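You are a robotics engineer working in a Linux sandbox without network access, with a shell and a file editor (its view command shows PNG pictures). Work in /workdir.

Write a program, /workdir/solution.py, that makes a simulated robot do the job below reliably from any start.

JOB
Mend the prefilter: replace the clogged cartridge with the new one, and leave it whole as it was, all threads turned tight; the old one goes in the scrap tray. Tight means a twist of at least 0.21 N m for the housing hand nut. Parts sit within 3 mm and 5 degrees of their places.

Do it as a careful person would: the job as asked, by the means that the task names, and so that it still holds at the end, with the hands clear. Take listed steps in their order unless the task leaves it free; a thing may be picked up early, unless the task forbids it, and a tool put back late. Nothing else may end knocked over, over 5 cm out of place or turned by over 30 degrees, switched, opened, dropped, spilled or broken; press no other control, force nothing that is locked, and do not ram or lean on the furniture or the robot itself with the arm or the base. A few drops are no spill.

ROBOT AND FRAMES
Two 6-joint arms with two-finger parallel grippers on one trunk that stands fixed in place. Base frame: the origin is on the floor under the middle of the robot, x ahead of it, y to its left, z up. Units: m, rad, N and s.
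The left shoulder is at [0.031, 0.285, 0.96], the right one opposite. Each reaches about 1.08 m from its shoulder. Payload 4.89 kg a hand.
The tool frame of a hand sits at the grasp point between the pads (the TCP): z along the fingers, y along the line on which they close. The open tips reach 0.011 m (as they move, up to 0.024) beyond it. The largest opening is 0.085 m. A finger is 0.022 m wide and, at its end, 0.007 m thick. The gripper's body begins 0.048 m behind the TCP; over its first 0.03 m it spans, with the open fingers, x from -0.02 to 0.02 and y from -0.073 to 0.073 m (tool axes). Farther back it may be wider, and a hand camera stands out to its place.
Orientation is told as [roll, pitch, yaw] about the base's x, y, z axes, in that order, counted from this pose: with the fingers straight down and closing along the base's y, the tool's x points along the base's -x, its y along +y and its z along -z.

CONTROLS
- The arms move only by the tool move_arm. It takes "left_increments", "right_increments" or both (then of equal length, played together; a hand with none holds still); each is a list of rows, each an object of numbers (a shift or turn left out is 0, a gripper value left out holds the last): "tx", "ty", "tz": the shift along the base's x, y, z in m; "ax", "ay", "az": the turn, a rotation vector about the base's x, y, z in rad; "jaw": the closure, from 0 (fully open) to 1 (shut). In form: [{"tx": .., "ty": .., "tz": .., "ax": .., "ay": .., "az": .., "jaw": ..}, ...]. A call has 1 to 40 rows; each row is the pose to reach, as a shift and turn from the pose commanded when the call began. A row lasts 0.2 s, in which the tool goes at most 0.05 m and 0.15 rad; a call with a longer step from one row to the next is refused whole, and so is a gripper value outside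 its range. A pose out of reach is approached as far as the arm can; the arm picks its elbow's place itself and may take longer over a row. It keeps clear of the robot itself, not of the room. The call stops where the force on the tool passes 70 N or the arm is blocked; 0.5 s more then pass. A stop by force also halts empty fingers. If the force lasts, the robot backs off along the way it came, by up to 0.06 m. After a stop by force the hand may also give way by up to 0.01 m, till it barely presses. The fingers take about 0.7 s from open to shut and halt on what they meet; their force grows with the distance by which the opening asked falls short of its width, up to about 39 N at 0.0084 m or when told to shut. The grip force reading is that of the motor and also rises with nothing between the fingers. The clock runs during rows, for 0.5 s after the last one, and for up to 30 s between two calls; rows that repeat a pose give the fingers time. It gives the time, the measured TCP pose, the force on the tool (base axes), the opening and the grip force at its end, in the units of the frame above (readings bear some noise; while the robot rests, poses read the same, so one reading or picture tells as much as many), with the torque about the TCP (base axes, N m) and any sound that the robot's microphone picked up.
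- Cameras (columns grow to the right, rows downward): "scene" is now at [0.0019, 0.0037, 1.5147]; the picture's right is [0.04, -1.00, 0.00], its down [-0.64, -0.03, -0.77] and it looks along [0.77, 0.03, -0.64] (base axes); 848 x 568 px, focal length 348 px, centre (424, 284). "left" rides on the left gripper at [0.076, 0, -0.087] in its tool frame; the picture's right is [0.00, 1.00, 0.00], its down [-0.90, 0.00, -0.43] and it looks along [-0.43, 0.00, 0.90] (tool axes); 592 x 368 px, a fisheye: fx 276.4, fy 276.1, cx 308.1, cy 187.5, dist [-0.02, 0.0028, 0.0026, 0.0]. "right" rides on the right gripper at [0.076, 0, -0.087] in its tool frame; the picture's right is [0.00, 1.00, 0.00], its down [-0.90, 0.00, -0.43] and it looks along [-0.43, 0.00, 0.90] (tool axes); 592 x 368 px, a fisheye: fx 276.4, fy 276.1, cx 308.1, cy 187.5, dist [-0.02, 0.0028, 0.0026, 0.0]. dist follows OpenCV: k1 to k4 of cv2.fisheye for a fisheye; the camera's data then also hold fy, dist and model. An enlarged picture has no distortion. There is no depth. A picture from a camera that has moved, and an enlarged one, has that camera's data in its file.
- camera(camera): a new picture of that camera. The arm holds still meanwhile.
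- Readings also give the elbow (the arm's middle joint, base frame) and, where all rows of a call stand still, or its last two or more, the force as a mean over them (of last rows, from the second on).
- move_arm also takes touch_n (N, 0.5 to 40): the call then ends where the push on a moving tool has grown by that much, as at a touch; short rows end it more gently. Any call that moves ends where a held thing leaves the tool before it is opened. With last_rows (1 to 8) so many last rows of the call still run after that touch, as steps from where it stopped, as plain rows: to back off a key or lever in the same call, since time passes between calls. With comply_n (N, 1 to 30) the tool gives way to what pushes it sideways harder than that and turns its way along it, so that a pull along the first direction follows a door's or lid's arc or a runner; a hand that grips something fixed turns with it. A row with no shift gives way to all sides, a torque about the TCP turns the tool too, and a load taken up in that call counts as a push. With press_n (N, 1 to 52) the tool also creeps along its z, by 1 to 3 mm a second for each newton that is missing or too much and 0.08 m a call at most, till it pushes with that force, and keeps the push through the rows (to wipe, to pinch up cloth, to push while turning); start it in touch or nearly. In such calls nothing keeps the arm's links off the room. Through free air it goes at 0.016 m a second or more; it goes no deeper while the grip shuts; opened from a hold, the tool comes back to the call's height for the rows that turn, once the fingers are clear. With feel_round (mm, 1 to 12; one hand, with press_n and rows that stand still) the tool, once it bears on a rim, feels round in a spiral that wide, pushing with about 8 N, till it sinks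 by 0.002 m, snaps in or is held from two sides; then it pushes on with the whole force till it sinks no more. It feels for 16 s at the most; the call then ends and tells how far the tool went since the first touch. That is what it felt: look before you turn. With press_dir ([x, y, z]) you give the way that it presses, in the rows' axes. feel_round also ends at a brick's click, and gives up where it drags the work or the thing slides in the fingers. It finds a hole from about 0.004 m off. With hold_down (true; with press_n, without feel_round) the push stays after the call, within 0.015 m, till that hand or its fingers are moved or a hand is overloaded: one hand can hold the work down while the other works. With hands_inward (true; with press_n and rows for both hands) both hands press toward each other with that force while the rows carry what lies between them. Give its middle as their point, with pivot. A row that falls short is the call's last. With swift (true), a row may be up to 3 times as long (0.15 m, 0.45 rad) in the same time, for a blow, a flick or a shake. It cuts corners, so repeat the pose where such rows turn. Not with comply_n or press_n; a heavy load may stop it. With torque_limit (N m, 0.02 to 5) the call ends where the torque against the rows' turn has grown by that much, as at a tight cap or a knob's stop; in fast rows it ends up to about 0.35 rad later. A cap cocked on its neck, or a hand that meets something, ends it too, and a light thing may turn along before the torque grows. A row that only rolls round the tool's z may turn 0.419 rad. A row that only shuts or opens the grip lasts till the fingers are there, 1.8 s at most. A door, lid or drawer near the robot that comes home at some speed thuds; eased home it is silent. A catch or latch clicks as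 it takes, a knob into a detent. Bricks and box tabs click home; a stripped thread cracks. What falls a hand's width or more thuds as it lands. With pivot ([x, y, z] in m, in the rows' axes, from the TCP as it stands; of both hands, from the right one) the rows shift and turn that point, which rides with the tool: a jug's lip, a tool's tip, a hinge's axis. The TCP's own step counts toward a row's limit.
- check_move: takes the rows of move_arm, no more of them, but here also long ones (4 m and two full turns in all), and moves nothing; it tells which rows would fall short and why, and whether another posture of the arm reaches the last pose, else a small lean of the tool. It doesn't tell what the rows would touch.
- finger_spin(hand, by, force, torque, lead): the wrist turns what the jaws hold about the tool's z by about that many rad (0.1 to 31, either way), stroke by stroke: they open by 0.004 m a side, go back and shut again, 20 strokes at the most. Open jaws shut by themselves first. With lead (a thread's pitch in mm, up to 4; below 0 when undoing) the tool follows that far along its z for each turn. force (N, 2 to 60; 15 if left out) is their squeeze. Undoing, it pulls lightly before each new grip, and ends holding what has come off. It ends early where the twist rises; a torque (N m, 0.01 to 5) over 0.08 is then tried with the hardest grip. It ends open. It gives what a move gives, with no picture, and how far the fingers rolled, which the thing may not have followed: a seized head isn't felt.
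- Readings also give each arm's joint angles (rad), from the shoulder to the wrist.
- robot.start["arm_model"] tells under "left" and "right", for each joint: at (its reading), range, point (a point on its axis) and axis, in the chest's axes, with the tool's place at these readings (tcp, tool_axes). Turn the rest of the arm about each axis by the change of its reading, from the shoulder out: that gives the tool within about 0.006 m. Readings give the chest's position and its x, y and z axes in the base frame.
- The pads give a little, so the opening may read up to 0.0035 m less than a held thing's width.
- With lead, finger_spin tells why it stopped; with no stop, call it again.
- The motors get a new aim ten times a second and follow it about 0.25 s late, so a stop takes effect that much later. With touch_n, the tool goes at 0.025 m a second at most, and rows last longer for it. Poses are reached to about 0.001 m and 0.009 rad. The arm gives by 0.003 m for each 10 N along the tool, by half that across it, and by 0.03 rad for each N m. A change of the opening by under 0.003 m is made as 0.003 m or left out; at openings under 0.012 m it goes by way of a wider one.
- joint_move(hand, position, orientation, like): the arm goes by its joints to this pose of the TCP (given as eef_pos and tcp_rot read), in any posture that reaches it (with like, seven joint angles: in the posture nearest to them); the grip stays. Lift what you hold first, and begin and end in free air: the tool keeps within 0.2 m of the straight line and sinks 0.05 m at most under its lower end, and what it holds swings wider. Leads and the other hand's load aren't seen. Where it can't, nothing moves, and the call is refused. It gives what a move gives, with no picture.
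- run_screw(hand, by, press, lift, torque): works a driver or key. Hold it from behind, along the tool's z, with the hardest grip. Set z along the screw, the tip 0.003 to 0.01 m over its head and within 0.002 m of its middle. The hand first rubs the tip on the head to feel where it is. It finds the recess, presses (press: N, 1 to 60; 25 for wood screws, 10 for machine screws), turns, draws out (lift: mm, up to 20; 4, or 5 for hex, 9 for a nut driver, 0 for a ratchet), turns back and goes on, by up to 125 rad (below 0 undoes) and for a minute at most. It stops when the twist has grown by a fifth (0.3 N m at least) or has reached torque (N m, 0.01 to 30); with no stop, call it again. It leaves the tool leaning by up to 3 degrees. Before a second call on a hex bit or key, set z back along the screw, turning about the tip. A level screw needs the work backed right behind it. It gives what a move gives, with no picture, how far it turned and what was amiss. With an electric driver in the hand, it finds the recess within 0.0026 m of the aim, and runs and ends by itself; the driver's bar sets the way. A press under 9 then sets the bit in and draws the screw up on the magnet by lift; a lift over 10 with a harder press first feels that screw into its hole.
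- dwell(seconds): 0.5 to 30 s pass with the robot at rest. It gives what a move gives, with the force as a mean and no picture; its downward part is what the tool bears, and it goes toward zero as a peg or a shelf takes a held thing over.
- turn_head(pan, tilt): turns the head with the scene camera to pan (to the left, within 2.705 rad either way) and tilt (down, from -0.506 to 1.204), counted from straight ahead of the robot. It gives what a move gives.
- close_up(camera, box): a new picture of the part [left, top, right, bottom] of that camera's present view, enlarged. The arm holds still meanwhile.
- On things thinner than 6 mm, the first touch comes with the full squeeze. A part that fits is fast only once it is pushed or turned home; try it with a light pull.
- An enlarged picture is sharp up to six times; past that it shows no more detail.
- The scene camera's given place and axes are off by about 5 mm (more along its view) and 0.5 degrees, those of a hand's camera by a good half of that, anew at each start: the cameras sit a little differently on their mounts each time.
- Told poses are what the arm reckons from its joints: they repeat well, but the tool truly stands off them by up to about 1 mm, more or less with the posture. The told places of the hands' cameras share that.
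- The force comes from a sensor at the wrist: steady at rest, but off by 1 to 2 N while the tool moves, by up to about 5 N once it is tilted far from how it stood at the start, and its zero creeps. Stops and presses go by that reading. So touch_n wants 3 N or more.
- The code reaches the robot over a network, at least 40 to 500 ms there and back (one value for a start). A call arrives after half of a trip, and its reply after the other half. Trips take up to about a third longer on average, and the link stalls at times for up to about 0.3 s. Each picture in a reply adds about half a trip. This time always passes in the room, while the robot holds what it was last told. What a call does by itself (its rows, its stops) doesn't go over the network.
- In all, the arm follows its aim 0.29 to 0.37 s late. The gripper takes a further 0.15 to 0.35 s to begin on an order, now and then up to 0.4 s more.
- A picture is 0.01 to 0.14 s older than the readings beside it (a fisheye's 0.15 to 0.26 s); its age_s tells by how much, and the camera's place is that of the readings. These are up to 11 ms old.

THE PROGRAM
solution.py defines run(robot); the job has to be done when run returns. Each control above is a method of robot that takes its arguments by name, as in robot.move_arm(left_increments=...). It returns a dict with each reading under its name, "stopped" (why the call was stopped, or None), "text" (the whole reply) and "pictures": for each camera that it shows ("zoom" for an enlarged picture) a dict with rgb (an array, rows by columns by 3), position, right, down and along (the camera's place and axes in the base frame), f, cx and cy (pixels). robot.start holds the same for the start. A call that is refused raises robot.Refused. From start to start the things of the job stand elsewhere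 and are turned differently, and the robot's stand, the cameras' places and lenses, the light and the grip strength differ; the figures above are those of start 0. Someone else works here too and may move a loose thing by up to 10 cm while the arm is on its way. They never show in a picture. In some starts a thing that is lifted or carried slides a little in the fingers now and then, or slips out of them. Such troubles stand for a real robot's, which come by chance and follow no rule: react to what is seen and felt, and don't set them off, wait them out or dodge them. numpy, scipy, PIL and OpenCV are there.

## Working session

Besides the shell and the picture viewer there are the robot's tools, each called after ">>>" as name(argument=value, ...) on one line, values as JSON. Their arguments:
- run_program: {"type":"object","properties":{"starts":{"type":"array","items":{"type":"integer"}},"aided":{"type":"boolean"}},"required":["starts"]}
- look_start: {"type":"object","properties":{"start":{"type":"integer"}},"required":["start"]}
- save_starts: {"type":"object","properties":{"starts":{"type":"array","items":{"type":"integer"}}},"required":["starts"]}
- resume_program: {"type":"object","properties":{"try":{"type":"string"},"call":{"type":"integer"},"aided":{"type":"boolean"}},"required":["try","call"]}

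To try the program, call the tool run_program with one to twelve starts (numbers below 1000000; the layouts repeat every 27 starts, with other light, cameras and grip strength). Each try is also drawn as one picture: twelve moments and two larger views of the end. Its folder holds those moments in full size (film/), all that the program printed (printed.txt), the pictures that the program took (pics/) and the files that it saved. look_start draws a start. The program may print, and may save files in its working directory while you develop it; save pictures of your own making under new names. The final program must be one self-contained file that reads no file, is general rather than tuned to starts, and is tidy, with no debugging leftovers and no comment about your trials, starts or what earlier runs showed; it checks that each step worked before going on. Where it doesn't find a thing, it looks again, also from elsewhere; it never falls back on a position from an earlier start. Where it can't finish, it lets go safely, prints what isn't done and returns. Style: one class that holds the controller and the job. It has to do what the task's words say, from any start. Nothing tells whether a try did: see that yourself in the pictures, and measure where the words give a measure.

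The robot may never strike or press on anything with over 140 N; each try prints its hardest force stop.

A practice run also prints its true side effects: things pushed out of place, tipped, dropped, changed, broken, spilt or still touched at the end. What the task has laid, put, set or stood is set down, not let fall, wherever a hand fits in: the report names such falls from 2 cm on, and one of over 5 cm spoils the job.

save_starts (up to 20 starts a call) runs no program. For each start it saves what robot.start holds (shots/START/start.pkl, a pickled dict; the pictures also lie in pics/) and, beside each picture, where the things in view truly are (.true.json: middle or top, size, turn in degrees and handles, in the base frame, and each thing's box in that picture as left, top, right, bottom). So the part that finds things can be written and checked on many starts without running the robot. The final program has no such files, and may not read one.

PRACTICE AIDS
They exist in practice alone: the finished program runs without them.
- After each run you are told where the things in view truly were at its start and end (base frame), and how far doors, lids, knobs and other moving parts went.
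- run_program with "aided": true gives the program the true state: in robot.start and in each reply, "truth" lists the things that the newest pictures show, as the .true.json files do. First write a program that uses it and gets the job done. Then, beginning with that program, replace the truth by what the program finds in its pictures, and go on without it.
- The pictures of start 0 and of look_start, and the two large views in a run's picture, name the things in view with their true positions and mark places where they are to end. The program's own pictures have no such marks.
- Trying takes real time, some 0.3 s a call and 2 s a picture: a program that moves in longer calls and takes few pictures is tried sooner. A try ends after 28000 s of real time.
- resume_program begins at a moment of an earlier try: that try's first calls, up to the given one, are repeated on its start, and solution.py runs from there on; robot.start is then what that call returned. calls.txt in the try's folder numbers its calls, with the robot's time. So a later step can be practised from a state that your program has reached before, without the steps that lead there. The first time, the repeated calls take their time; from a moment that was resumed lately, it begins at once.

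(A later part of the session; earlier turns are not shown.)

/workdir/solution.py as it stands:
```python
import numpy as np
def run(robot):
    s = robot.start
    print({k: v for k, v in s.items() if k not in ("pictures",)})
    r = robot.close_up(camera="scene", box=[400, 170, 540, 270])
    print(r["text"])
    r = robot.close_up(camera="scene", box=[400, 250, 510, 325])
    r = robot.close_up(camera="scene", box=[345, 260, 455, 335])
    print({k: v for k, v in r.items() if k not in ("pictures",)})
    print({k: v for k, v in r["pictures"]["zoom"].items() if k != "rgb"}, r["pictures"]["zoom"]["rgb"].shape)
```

View /workdir/v/m0.png

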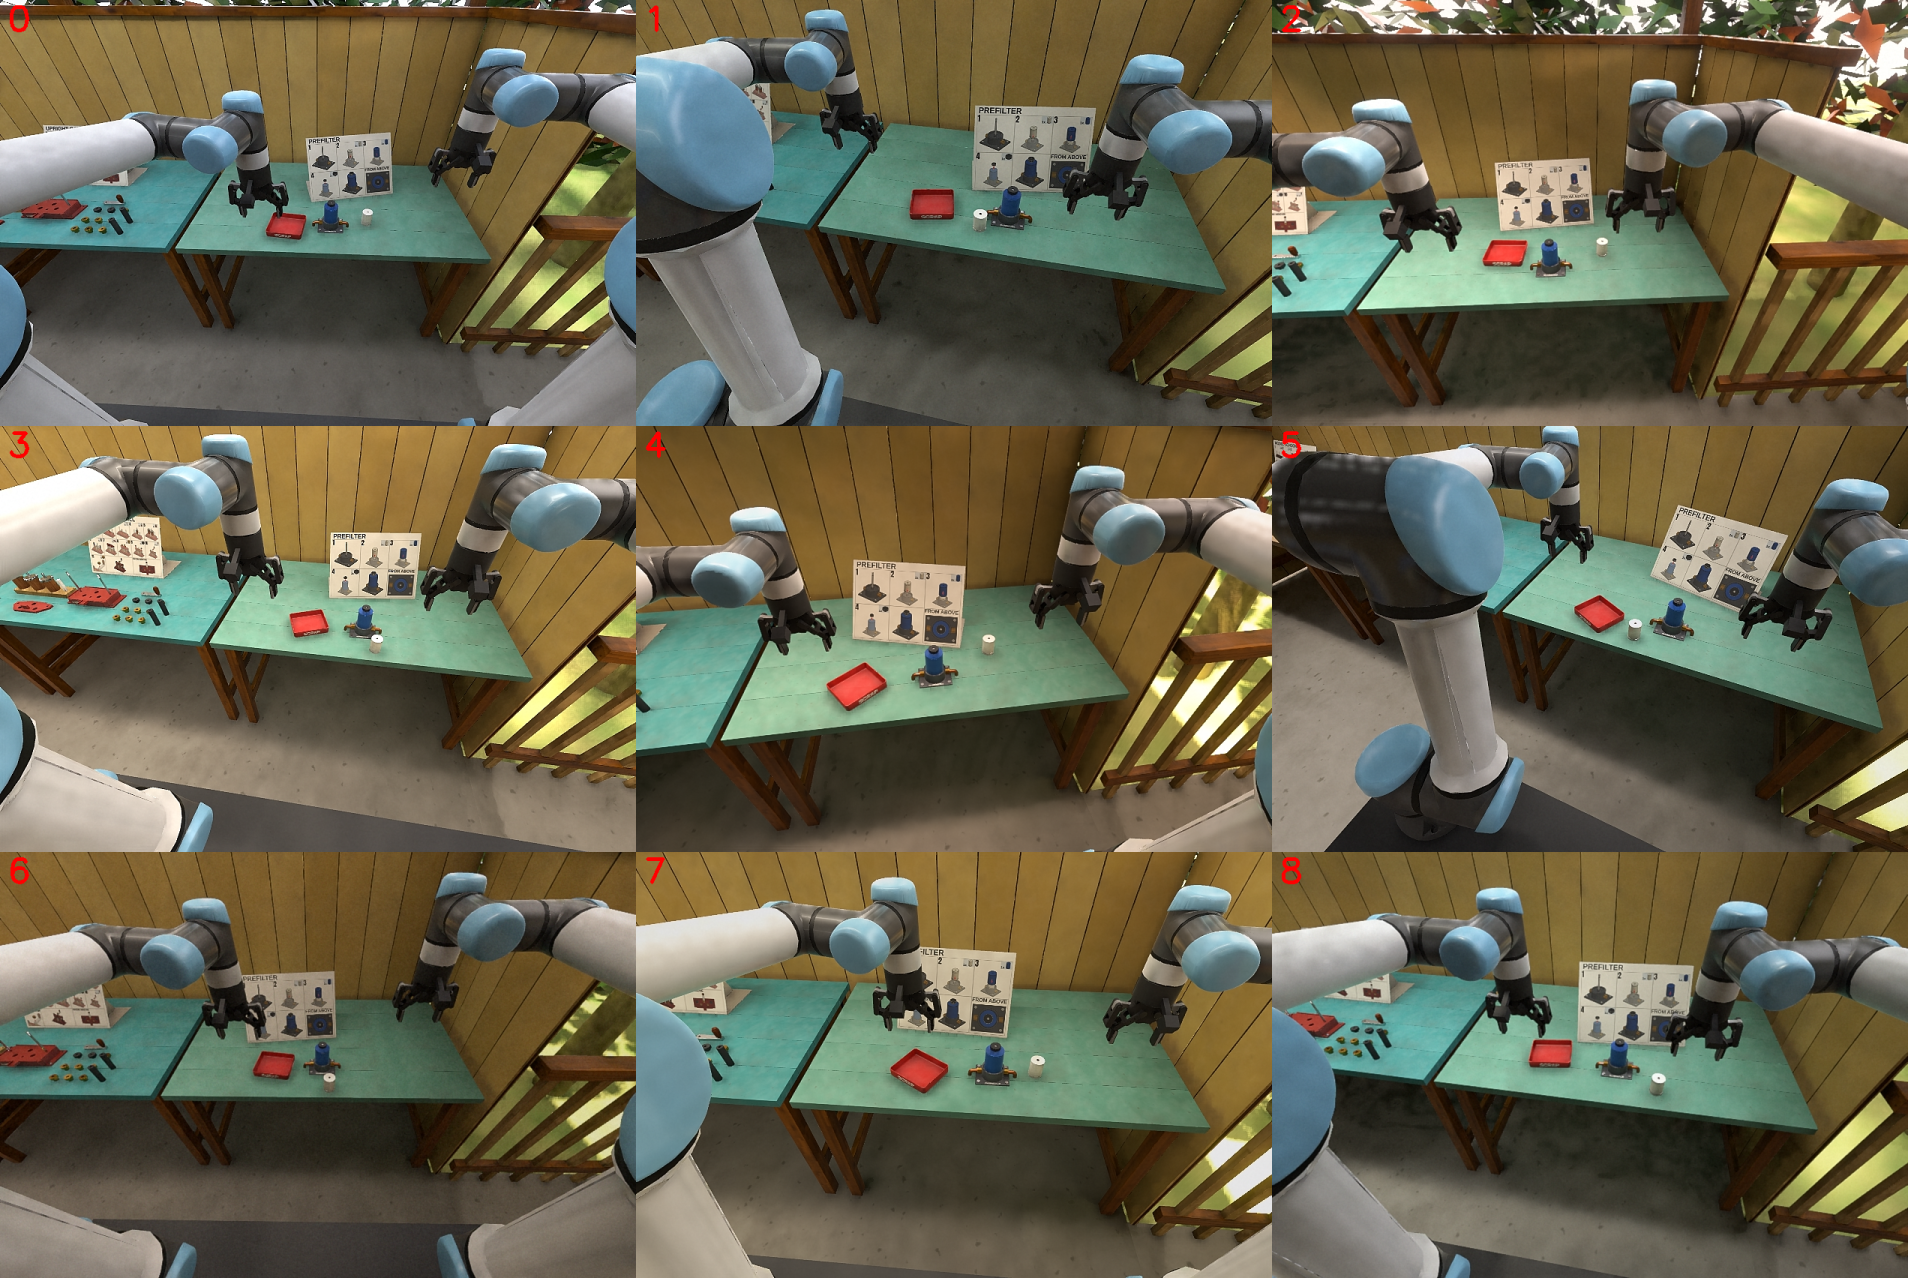

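View /workdir/v/m1.png

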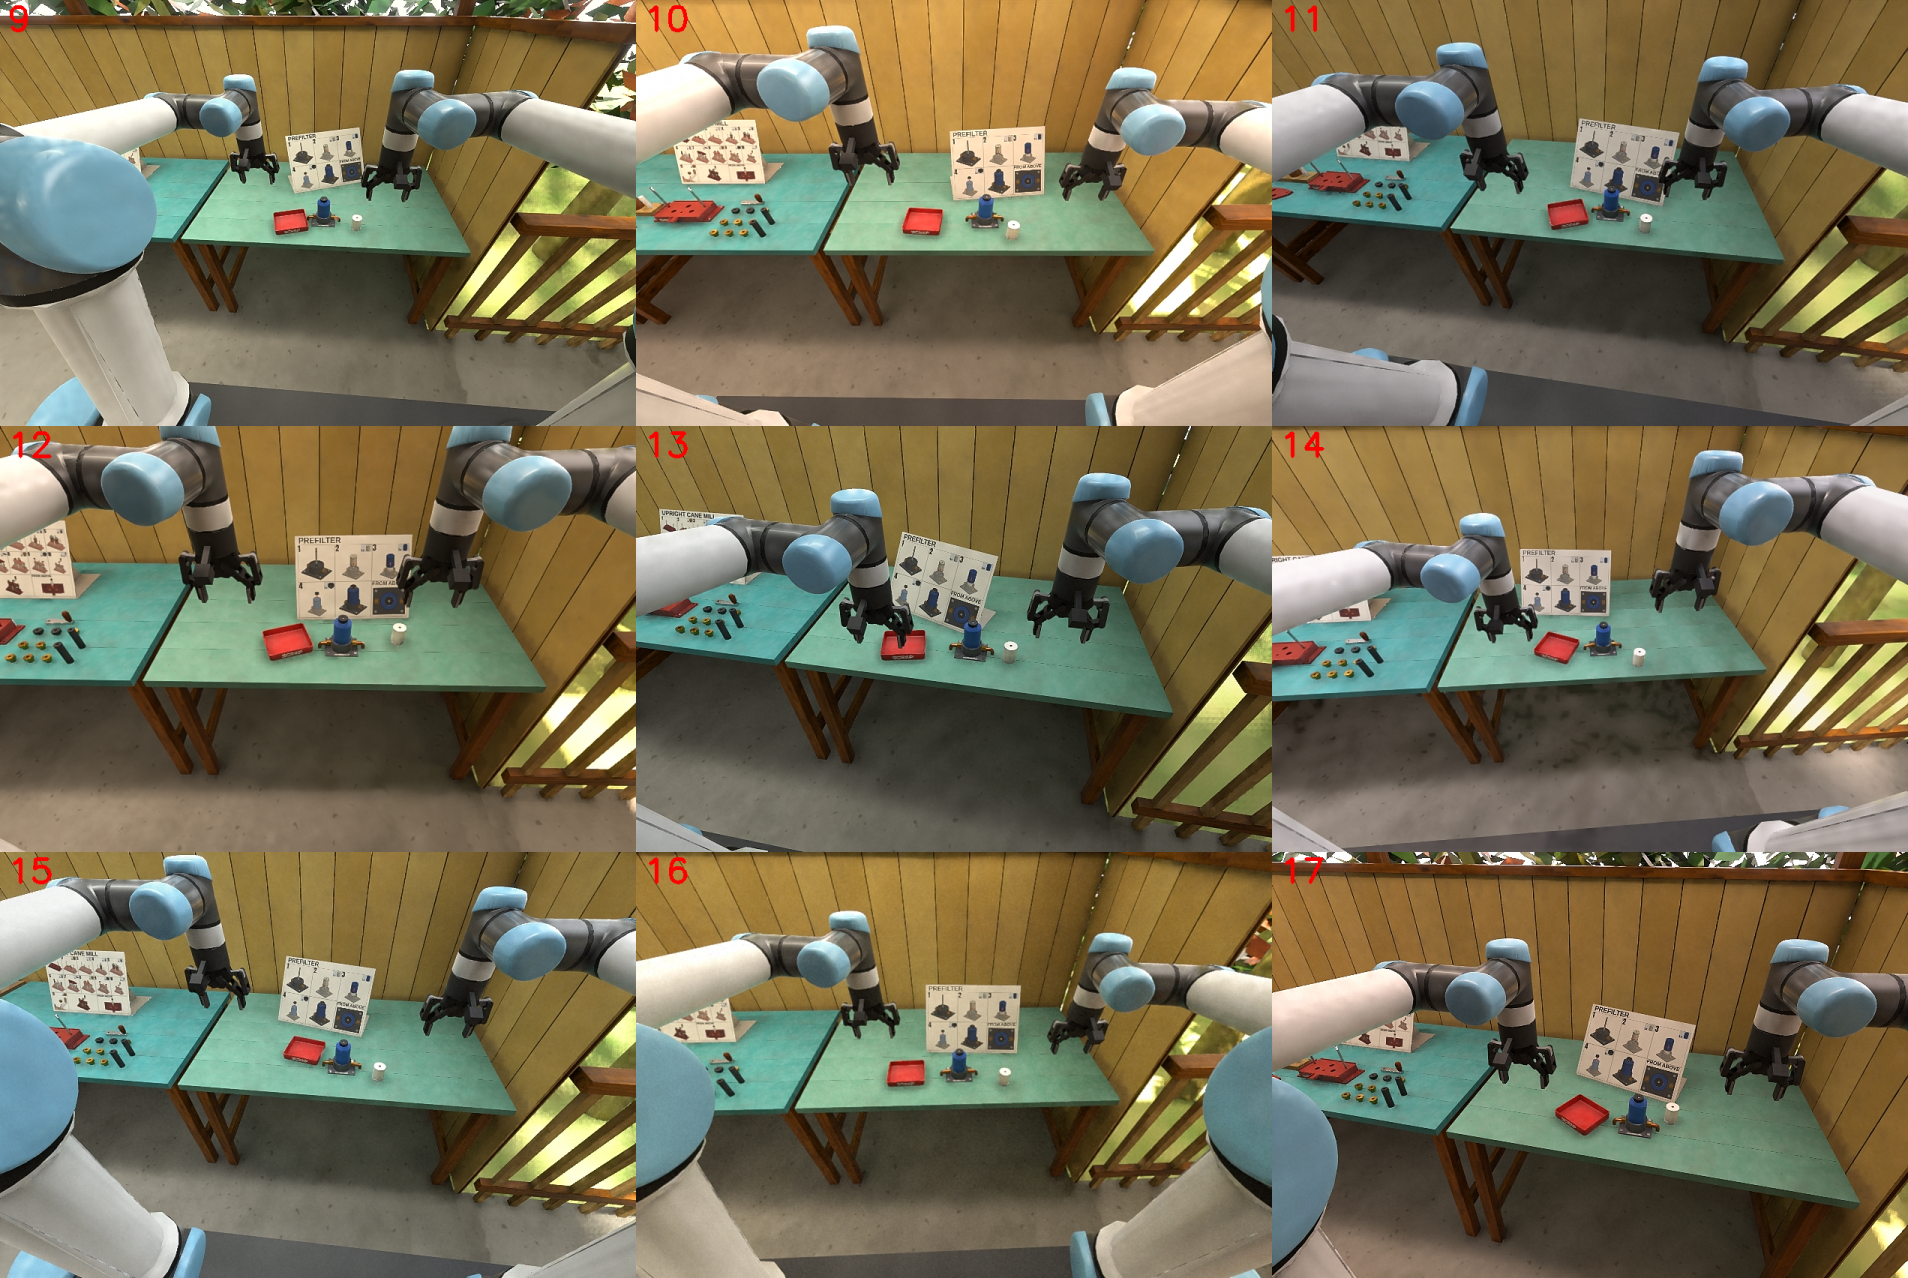

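View /workdir/v/m2.png

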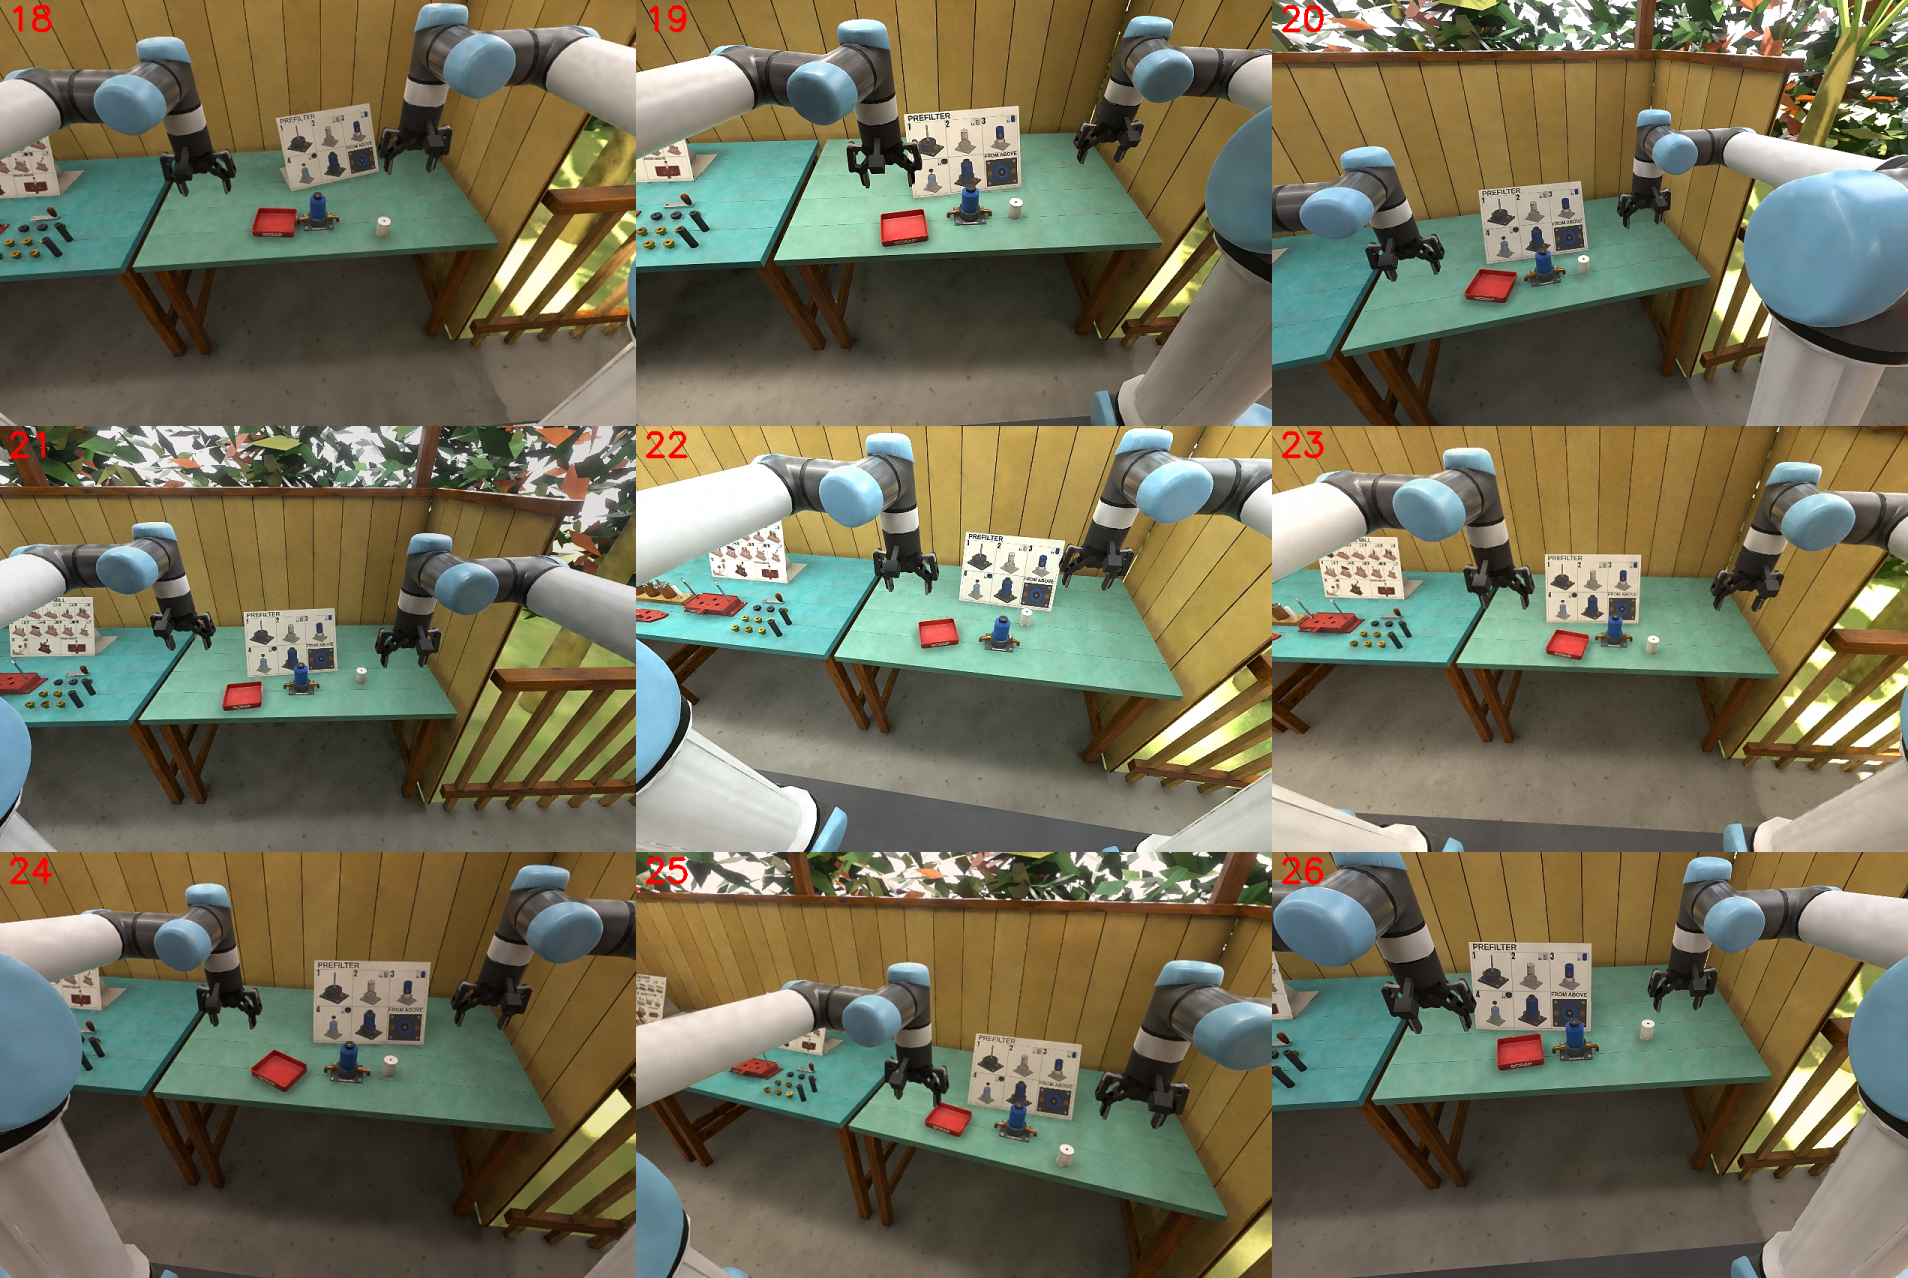

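```bash
cd /workdir; cat > lib_head.py <<'EOF'
import numpy as np, time
from scipy.spatial.transform import Rotation as Rot
R0 = np.diag([-1., 1., -1.])
class X:
    def __init__(s, robot):
        s.r = robot; s.last = dict(robot.start); s.truth = {}
        s.take(robot.start)
    def take(s, rep):
        s.last.update({k: v for k, v in rep.items() if k != "pictures"})
        for t in rep.get("truth", []) or []:
            s.truth[t["name"]] = t
        return rep
    def pose(s, h):
        return np.array(s.last[h + "_eef_pos"]), Rot.from_euler("xyz", s.last[h + "_tcp_rot"]).as_matrix() @ R0
    def show(s, tag, rep, h, full=False):
        if full: print(tag, rep["text"], list(rep.get("pictures", {})))
        else:
            extra = [l for l in rep["text"].split("\n") if not l.startswith(("left_", "right_", "chest", "head", "time_s"))]
            print(tag, "t", rep.get("time_s"), "p", rep.get(h + "_eef_pos"), "r", rep.get(h + "_tcp_rot"), "F", rep.get(h + "_contact_force"), "T", rep.get(h + "_wrist_torque"), "w", rep.get(h + "_grip_width"), rep.get(h + "_finger_force"), "stop", rep["stopped"], extra)
    def tr(s, *names):
        for n, t in s.truth.items():
            if not names or any(k in n for k in names): print("    ", t)
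    def go(s, h, p=None, R=None, jaw=None, step=0.04, hold=1, tag="go", full=False, **kw):
        p0, Ra = s.pose(h)
        d = np.zeros(3) if p is None else np.array(p) - p0
        w = np.zeros(3) if R is None else Rot.from_matrix(R @ Ra.T).as_rotvec()
        n = int(max(1, np.ceil(np.linalg.norm(d) / step), np.ceil(np.linalg.norm(w) / 0.14)))
        rows = []
        for i in list(range(1, n + 1)) + [n] * hold:
            row = dict(zip(("tx", "ty", "tz", "ax", "ay", "az"), map(float, np.r_[d, w] * i / n)))
            if jaw is not None: row["jaw"] = jaw
            rows.append(row)
        rep = s.take(s.r.move_arm(**{h + "_increments": rows}, **kw))
        s.show(tag, rep, h, full)
        return rep
def ori(yaw=0., tilt=0.):
    return Rot.from_euler("z", yaw).as_matrix() @ Rot.from_euler("y", -tilt).as_matrix() @ R0
EOF
cat lib_head.py > solution.py; cat >> solution.py <<'EOF'
def run(robot):
    x = X(robot); h = "right"
    c = np.array(x.truth["housing hand nut"]["centre"])
    x.go(h, c + [0, 0, 0.10], ori(), full=True)
    x.go(h, c + [0, 0, 0.04], ori())
    x.take(robot.close_up(camera=h, box=[200, 120, 420, 330]))
    x.go(h, c + [0, 0, 0.012], ori(), jaw=0.4)
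    x.go(h, None, None, jaw=1, hold=3)
    x.tr("nut")
    for i in range(4):
        rep = x.take(robot.finger_spin(hand=h, by=-6.28, lead=-1.25, force=30))
        x.show("spin", rep, h, full=(i == 0))
        x.take(robot.camera(camera=h)); x.tr("nut")
EOF
```

```text
(no output)
```

>>> run_program(starts=[7], aided=true)

```text
start 7: the program ran to its end; ended at 168 s after 13 calls; force stops 0; side effects: none; picture: runs/004_start7/film.png
truly, at the start (base frame, m): new cartridge middle [0.768, -0.201, 0.772], turned -41.0 degrees; filter housing middle [0.75, -0.06, 0.813], turned -90.0 degrees; housing hand nut middle [0.75, -0.06, 0.861], turned -90.0 degrees; scrap tray inside top [0.743, 0.18, 0.744], turned -32.0 degrees; scrap tray middle [0.743, 0.18, 0.755], turned -122.0 degrees
truly, at the end (base frame, m): new cartridge middle [0.768, -0.201, 0.772], turned -41.0 degrees; filter housing middle [0.75, -0.06, 0.813], turned -90.0 degrees; housing hand nut middle [0.75, -0.06, 0.866], turned -90.0 degrees; scrap tray inside top [0.743, 0.18, 0.744], turned -32.0 degrees; scrap tray middle [0.743, 0.18, 0.755], turned -122.0 degrees; leaflet middle [1.058, 0.087, 0.873], turned -94.0 degrees
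09, 0.8727] r [0.0, 0.0, 0.0] F [-0.3, -0.8, 0.1] T [0.1, -0.04, 0.01] w 0.0512 0.0 stop None ["right joints allow a turn about the tool's z of: [2.618, -3.316]"]
go t 7.3 p [0.7497, -0.06, 0.8757] r [0.0, -0.002, 0.0] F [-2.4, 1.0, 7.1] T [-0.28, -0.16, 0.04] w 0.0316 42.7 stop None ["right joints allow a turn about the tool's z of: [2.618, -3.316]"]
     {'name': 'housing hand nut', 'centre': [0.75, -0.06, 0.861], 'size': [0.032, 0.032, 0.019], 'yaw': -90.0, 'tilt': 0, 'foot_top_z': [0.852, 0.871]}
spin time_s: 46.4
left_eef_pos: [0.582, 0.1563, 1.0577]
left_tcp_rot: [0.0, 0.0, 0.0]
left_contact_force: [0.0, -0.1, 0.2]
left_mean force: [0.11, -0.05, 0.34]
left_wrist_torque: [0.0, -0.03, -0.01]
left_grip_width: 0.0853
left_finger_force: 0.0
left_joint angles: [0.236, 0.201, 0.0, 1.567, 1.768, 1.571, 0.237]
left_elbow: [0.1409, 0.393, 1.3761]
right_eef_pos: [0.7505, -0.0599, 0.8764]
right_tcp_rot: [-0.004, -0.003, -0.007]
right_contact_force: [-0.1, -0.3, 0.2]
right_mean force: [-0.19, -0.22, 0.35]
right_wrist_torque: [0.03, -0.01, 0.0]
right_grip_width: 0.0472
right_finger_force: 0.0
right_joint angles: [0.309, 0.787, 0.0, 1.154, 1.943, 1.576, 0.318]
right_elbow: [0.3449, -0.3222, 1.2602]
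chest position: [-0.0001, 0.0, 0.96]
chest axes: [[1.0, 0.0, 0.0], [0.0, 1.0, 0.0], [0.0, 0.0, 1.0]]
head pan, tilt: [0.073, 0.766]
fingers rolled: -6.283
strokes: 4 []
     {'name': 'housing hand nut', 'centre': [0.75, -0.06, 0.863], 'size': [0.032, 0.032, 0.019], 'yaw': -90.0, 'tilt': 0, 'foot_top_z': [0.853, 0.872]}
spin t 86.0 p [0.7498, -0.0597, 0.8783] r [-0.017, 0.0, -0.011] F [-0.6, -0.3, 0.3] T [0.03, -0.08, 0.01] w 0.0472 0.0 stop None ['fingers rolled: -6.283', 'strokes: 4']
     {'name': 'housing hand nut', 'centre': [0.75, -0.06, 0.864], 'size': [0.032, 0.032, 0.019], 'yaw': -90.0, 'tilt': 0, 'foot_top_z': [0.854, 0.873]}
spin t 126.8 p [0.7501, -0.0596, 0.8798] r [-0.018, -0.003, -0.01] F [-0.5, -0.8, 0.3] T [0.1, -0.06, 0.01] w 0.0472 0.0 stop None ['fingers rolled: -6.283', 'strokes: 4']
     {'name': 'housing hand nut', 'centre': [0.75, -0.06, 0.865], 'size': [0.032, 0.032, 0.019], 'yaw': -90.0, 'tilt': 0, 'foot_top_z': [0.856, 0.875]}
spin t 168.3 p [0.75, -0.0597, 0.8815] r [-0.016, -0.005, -0.012] F [-0.2, -0.2, 0.8] T [0.02, -0.02, 0.01] w 0.0472 0.1 stop None ['fingers rolled: -6.283', 'strokes: 4']
     {'name': 'housing hand nut', 'centre': [0.75, -0.06, 0.866], 'size': [0.032, 0.032, 0.019], 'yaw': -90.0, 'tilt': 0, 'foot_top_z': [0.857, 0.876]}
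```

```bash
cd /workdir; head -c 3500 runs/004_start7/printed.txt; cat runs/004_start7/calls.txt; ls runs/004_start7/pics
```

```text
go time_s: 2.7
left_eef_pos: [0.582, 0.1563, 1.0577]
left_tcp_rot: [0.0, 0.0, 0.0]
left_contact_force: [0.1, 0.2, 0.2]
left_wrist_torque: [-0.03, -0.01, 0.01]
left_grip_width: 0.0853
left_finger_force: 0.1
left_joint angles: [0.236, 0.201, 0.0, 1.567, 1.768, 1.571, 0.237]
left_elbow: [0.1409, 0.393, 1.3761]
right_eef_pos: [0.7501, -0.0597, 0.9608]
right_tcp_rot: [0.0, 0.0, 0.0]
right_contact_force: [-0.1, -0.7, -0.6]
right_wrist_torque: [0.1, -0.02, 0.01]
right_grip_width: 0.0853
right_finger_force: 0.0
right_joint angles: [0.309, 0.726, 0.0, 1.037, 1.763, 1.571, 0.309]
right_elbow: [0.327, -0.3281, 1.2781]
right joints allow a turn about the tool's z of: [2.618, -3.316]
chest position: [-0.0001, 0.0, 0.96]
chest axes: [[1.0, 0.0001, 0.0], [-0.0001, 1.0, 0.0001], [0.0, -0.0001, 1.0]]
head pan, tilt: [0.073, 0.766] []
go t 4.0 p [0.7502, -0.0599, 0.9012] r [0.0, 0.0, 0.0] F [-0.8, -1.1, -0.1] T [0.14, -0.11, 0.02] w 0.0853 0.0 stop None ["right joints allow a turn about the tool's z of: [2.618, -3.316]"]
go t 5.2 p [0.7497, -0.0609, 0.8727] r [0.0, 0.0, 0.0] F [-0.3, -0.8, 0.1] T [0.1, -0.04, 0.01] w 0.0512 0.0 stop None ["right joints allow a turn about the tool's z of: [2.618, -3.316]"]
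go t 7.3 p [0.7497, -0.06, 0.8757] r [0.0, -0.002, 0.0] F [-2.4, 1.0, 7.1] T [-0.28, -0.16, 0.04] w 0.0316 42.7 stop None ["right joints allow a turn about the tool's z of: [2.618, -3.316]"]
     {'name': 'housing hand nut', 'centre': [0.75, -0.06, 0.861], 'size': [0.032, 0.032, 0.019], 'yaw': -90.0, 'tilt': 0, 'foot_top_z': [0.852, 0.871]}
spin time_s: 46.4
left_eef_pos: [0.582, 0.1563, 1.0577]
left_tcp_rot: [0.0, 0.0, 0.0]
left_contact_force: [0.0, -0.1, 0.2]
left_mean force: [0.11, -0.05, 0.34]
left_wrist_torque: [0.0, -0.03, -0.01]
left_grip_width: 0.0853
left_finger_force: 0.0
left_joint angles: [0.236, 0.201, 0.0, 1.567, 1.768, 1.571, 0.237]
left_elbow: [0.1409, 0.393, 1.3761]
right_eef_pos: [0.7505, -0.0599, 0.8764]
right_tcp_rot: [-0.004, -0.003, -0.007]
right_contact_force: [-0.1, -0.3, 0.2]
right_mean force: [-0.19, -0.22, 0.35]
right_wrist_torque: [0.03, -0.01, 0.0]
right_grip_width: 0.0472
right_finger_force: 0.0
right_joint angles: [0.309, 0.787, 0.0, 1.154, 1.943, 1.576, 0.318]
right_elbow: [0.3449, -0.3222, 1.2602]
chest position: [-0.0001, 0.0, 0.96]
chest axes: [[1.0, 0.0, 0.0], [0.0, 1.0, 0.0], [0.0, 0.0, 1.0]]
head pan, tilt: [0.073, 0.766]
fingers rolled: -6.283
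strokes: 4 []
     {'name': 'housing hand nut', 'centre': [0.75, -0.06, 0.863], 'size': [0.032, 0.032, 0.019], 'yaw': -90.0, 'tilt': 0, 'foot_top_z': [0.853, 0.872]}
spin t 86.0 p [0.7498, -0.0597, 0.8783] r [-0.017, 0.0, -0.011] F [-0.6, -0.3, 0.3] T [0.03, -0.08, 0.01] w 0.0472 0.0 stop None ['fingers rolled: -6.283', 'strokes: 4']
     {'name': 'housing hand nut', 'centre': [0.75, -0.06, 0.864], 'size': [0.032, 0.032, 0.019], 'yaw': -90.0, 'tilt': 0, 'foot_top_z': [0.854, 0.873]}
spin t 126.8 p [0.7501, -0.0596, 0.8798] r [-0.018, -0.003, -0.01] F [-0.5, -0.8, 0.3] T [0.1, -0.06, 0.01] w 0.0472 0.0 stop None ['fingers rolled: -6.283', 'strokes: 4']
     {'name': 'housing hand nut', 'centre': [0.75, -0.06, 0.865], 'size': [0.032, 0.032, 0.019], 'yaw': -90.0, 'tilt': 0, 'foot_top_z': [0.856, 0.875]}
spin t 168.3 p [0.75, -0.0597, 0.8815] r [-0.016, -0.005, -0.012] F [-0.2, -0.2, 0.8] T [0.02, -0.02, 0.01] w 0.0472 0.1 stop None ['fingers rolled: -6.283', 'strokes: 4']
     {'name': 'housing hand nut', 'centre': [0.75, -0.06, 0.866], 'size': [0.032, 0.032, 0.019], 'yaw': -90.1 2.7 s move_arm
2 4.0 s move_arm
3 4.0 s close_up
4 5.2 s move_arm
5 7.3 s move_arm
6 46.4 s finger_spin
7 46.4 s camera
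8 86.0 s finger_spin
9 86.0 s camera
10 126.8 s finger_spin
11 126.8 s camera
12 168.3 s finger_spin
13 168.4 s camera
000_left.json
000_left.png
000_right.json
000_right.png
000_scene.json
000_scene.png
003_zoom.json
003_zoom.png
009_right.json
009_right.png
012_right.json
012_right.png
015_right.json
015_right.png
018_right.json
018_right.png
```

View /workdir/runs/004_start7/film.png

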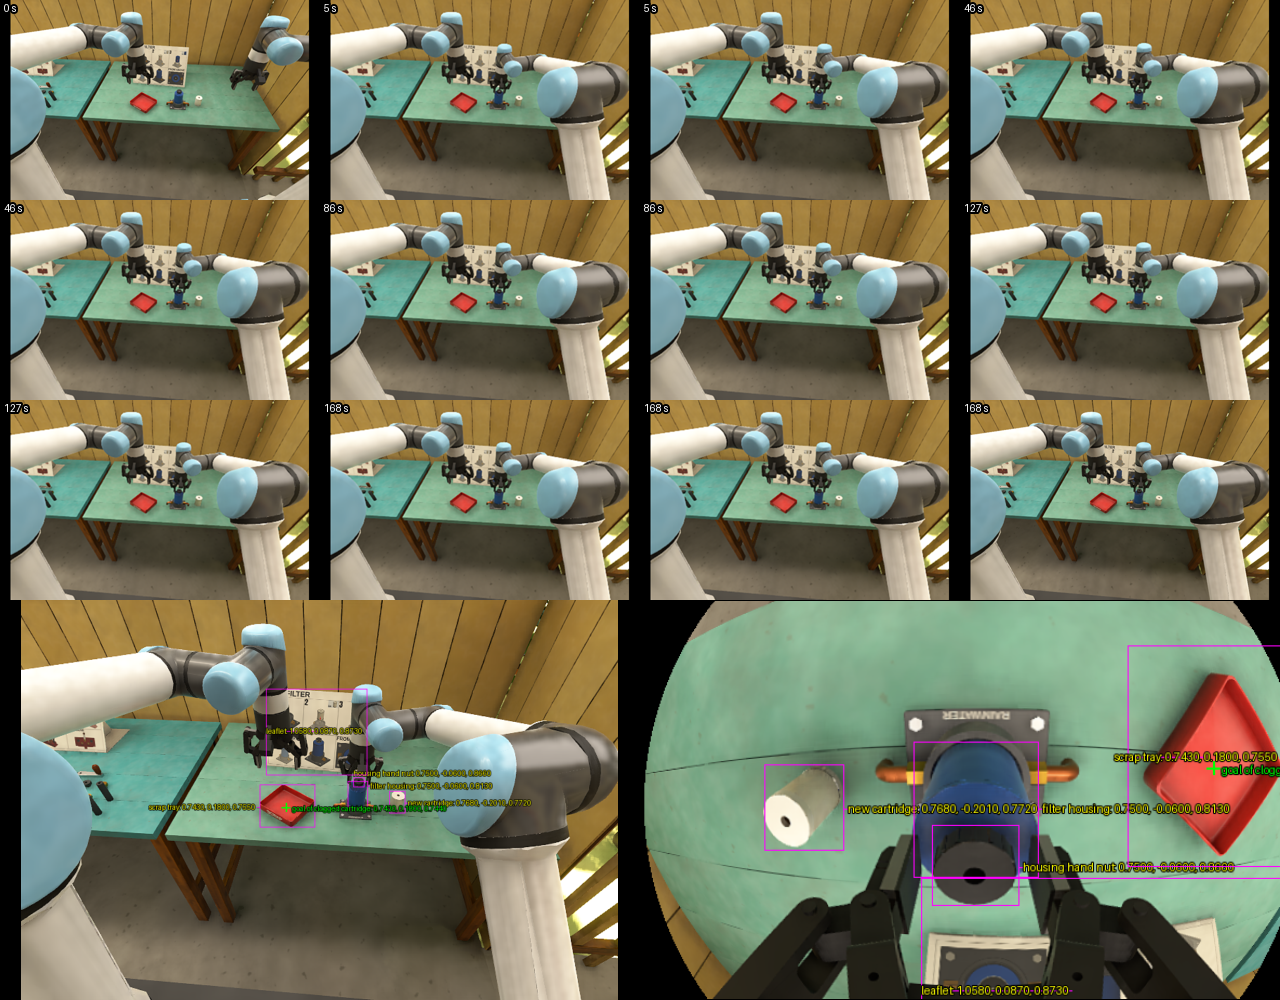

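View /workdir/runs/004_start7/pics/003_zoom.png

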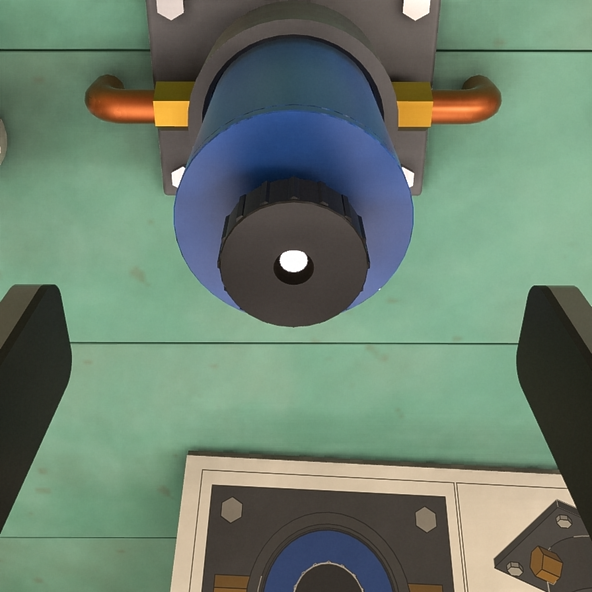

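```bash
cd /workdir; cat runs/004_start7/pics/003_zoom.json; cat lib_head.py > solution.py; cat >> solution.py <<'EOF'
def rows_turn(total, dz, step=0.40, jaw=None, hold=1):
    n = int(np.ceil(abs(total) / step))
    rows = []
    for i in list(range(1, n + 1)) + [n] * hold:
        r = {"az": total * i / n, "tz": dz * i / n}
        if jaw is not None: r["jaw"] = jaw
        rows.append(r)
    return rows
def run(robot):
    x = X(robot); h = "right"
    c = np.array(x.truth["housing hand nut"]["centre"])
    x.go(h, c + [0, 0, 0.10], ori())
    x.go(h, c + [0, 0, 0.0165], ori(), jaw=0.45)
    A = 2.0
    mv = lambda rows, tag, **kw: x.show(tag, x.take(robot.move_arm(**{h + "_increments": rows}, **kw)), h)
    mv(rows_turn(-A, 0), "back")
    for i in range(16):
        x.go(h, None, None, jaw=1, hold=0, tag="shut")
        mv(rows_turn(2 * A, 2 * A / 2 / np.pi * 0.00125), "turn")
        mv([{"tz": 0.002}] * 3, "pull")
        f = x.last[h + "_contact_force"]
        x.take(robot.camera(camera=h)); x.tr("nut")
        if abs(f[2]) < 1.5 and i > 4: break
        mv([{"tz": -0.002}], "unpull")
        x.go(h, None, None, jaw=0.48, hold=0, tag="open")
        mv(rows_turn(-2 * A, 0), "back")
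    x.go(h, x.pose(h)[0] + [0, 0, 0.03], None)
    x.take(robot.camera(camera=h)); x.tr("nut")
EOF
```

```text
{"position": [0.6739, -0.059, 0.9878], "right": [0.0, 1.0, 0.0008], "down": [0.9019, -0.0004, 0.4319], "along": [0.4319, 0.0007, -0.9019], "f": 628.7, "cx": 289.9, "cy": 186.9, "age_s": 0.203}
```

>>> run_program(starts=[7], aided=true)

```text
start 7: the program ran to its end; ended at 114 s after 72 calls; force stops 0; side effects: cf nut is still touched; picture: runs/005_start7/film.png
truly, at the start (base frame, m): new cartridge middle [0.768, -0.201, 0.772], turned -41.0 degrees; filter housing middle [0.75, -0.06, 0.813], turned -90.0 degrees; housing hand nut middle [0.75, -0.06, 0.861], turned -90.0 degrees; scrap tray inside top [0.743, 0.18, 0.744], turned -32.0 degrees; scrap tray middle [0.743, 0.18, 0.755], turned -122.0 degrees
truly, at the end (base frame, m): new cartridge middle [0.768, -0.201, 0.772], turned -41.0 degrees; filter housing middle [0.75, -0.06, 0.813], turned -90.0 degrees; housing hand nut middle [0.75, -0.06, 0.902], turned 42.0 degrees; scrap tray inside top [0.743, 0.18, 0.744], turned -32.0 degrees; scrap tray middle [0.743, 0.18, 0.755], turned -122.0 degrees; leaflet middle [1.058, 0.087, 0.873], turned -94.0 degrees
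turn about the tool's z of: [0.698, -5.236]"]
shut t 97.4 p [0.75, -0.0598, 0.8839] r [-0.002, -0.002, -2.0] F [-0.8, 0.2, 0.0] T [0.0, -0.03, 0.01] w 0.0316 43.0 stop None ["right joints allow a turn about the tool's z of: [0.698, -5.236]"]
turn t 100.3 p [0.7501, -0.0597, 0.8845] r [-0.002, -0.003, 2.0] F [-0.7, -0.3, -0.8] T [0.06, -0.09, -0.02] w 0.0316 42.6 stop None ["right joints allow a turn about the tool's z of: [4.712, -1.222]"]
pull t 101.6 p [0.7501, -0.0597, 0.8846] r [0.0, -0.003, 1.998] F [-0.6, -0.2, -6.4] T [0.05, -0.08, 0.0] w 0.0316 42.5 stop None ["right joints allow a turn about the tool's z of: [4.712, -1.222]"]
     {'name': 'housing hand nut', 'centre': [0.75, -0.06, 0.869], 'size': [0.032, 0.032, 0.019], 'yaw': 167.0, 'tilt': 0, 'foot_top_z': [0.859, 0.878]}
unpull t 102.6 p [0.7501, -0.0597, 0.8845] r [-0.002, -0.003, 1.998] F [-1.4, -0.4, -1.0] T [0.01, -0.06, 0.0] w 0.0316 43.4 stop None ["right joints allow a turn about the tool's z of: [4.712, -1.222]"]
open t 103.9 p [0.7501, -0.0597, 0.8846] r [-0.002, -0.003, 1.998] F [-0.6, -0.4, -0.9] T [0.06, -0.06, 0.0] w 0.044 0.1 stop None ["right joints allow a turn about the tool's z of: [4.712, -1.222]"]
back t 106.8 p [0.75, -0.0596, 0.8842] r [-0.002, 0.0, -1.997] F [-0.2, -0.4, -0.2] T [0.06, -0.02, 0.01] w 0.044 0.1 stop None ["right joints allow a turn about the tool's z of: [0.698, -5.236]"]
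shut t 108.3 p [0.7501, -0.0597, 0.8844] r [-0.002, 0.0, -1.998] F [-0.2, -0.2, 0.3] T [0.01, -0.06, 0.0] w 0.0312 43.2 stop None ["right joints allow a turn about the tool's z of: [0.698, -5.236]"]
turn t 111.2 p [0.7499, -0.0599, 0.8855] r [0.0, -0.002, 2.001] F [-1.2, -0.5, -0.4] T [0.06, -0.16, -0.01] w 0.0312 42.7 stop None ["right joints allow a turn about the tool's z of: [4.712, -1.222]"]
pull t 112.5 p [0.7498, -0.0598, 0.8871] r [0.0, -0.002, 1.999] F [-0.9, -0.6, -0.8] T [0.07, -0.12, -0.01] w 0.0312 42.8 stop None ["right joints allow a turn about the tool's z of: [4.712, -1.222]"]
     {'name': 'housing hand nut', 'centre': [0.75, -0.06, 0.871], 'size': [0.032, 0.032, 0.019], 'yaw': 36.0, 'tilt': 0, 'foot_top_z': [0.862, 0.881]}
go t 113.7 p [0.7502, -0.0601, 0.9173] r [0.002, -0.002, 1.999] F [-0.3, 0.1, -0.2] T [-0.01, -0.03, -0.01] w 0.0304 42.6 stop None ["right joints allow a turn about the tool's z of: [4.712, -1.222]"]
     {'name': 'housing hand nut', 'centre': [0.75, -0.06, 0.902], 'size': [0.032, 0.032, 0.019], 'yaw': 42.0, 'tilt': 0, 'foot_top_z': [0.892, 0.911]}
```

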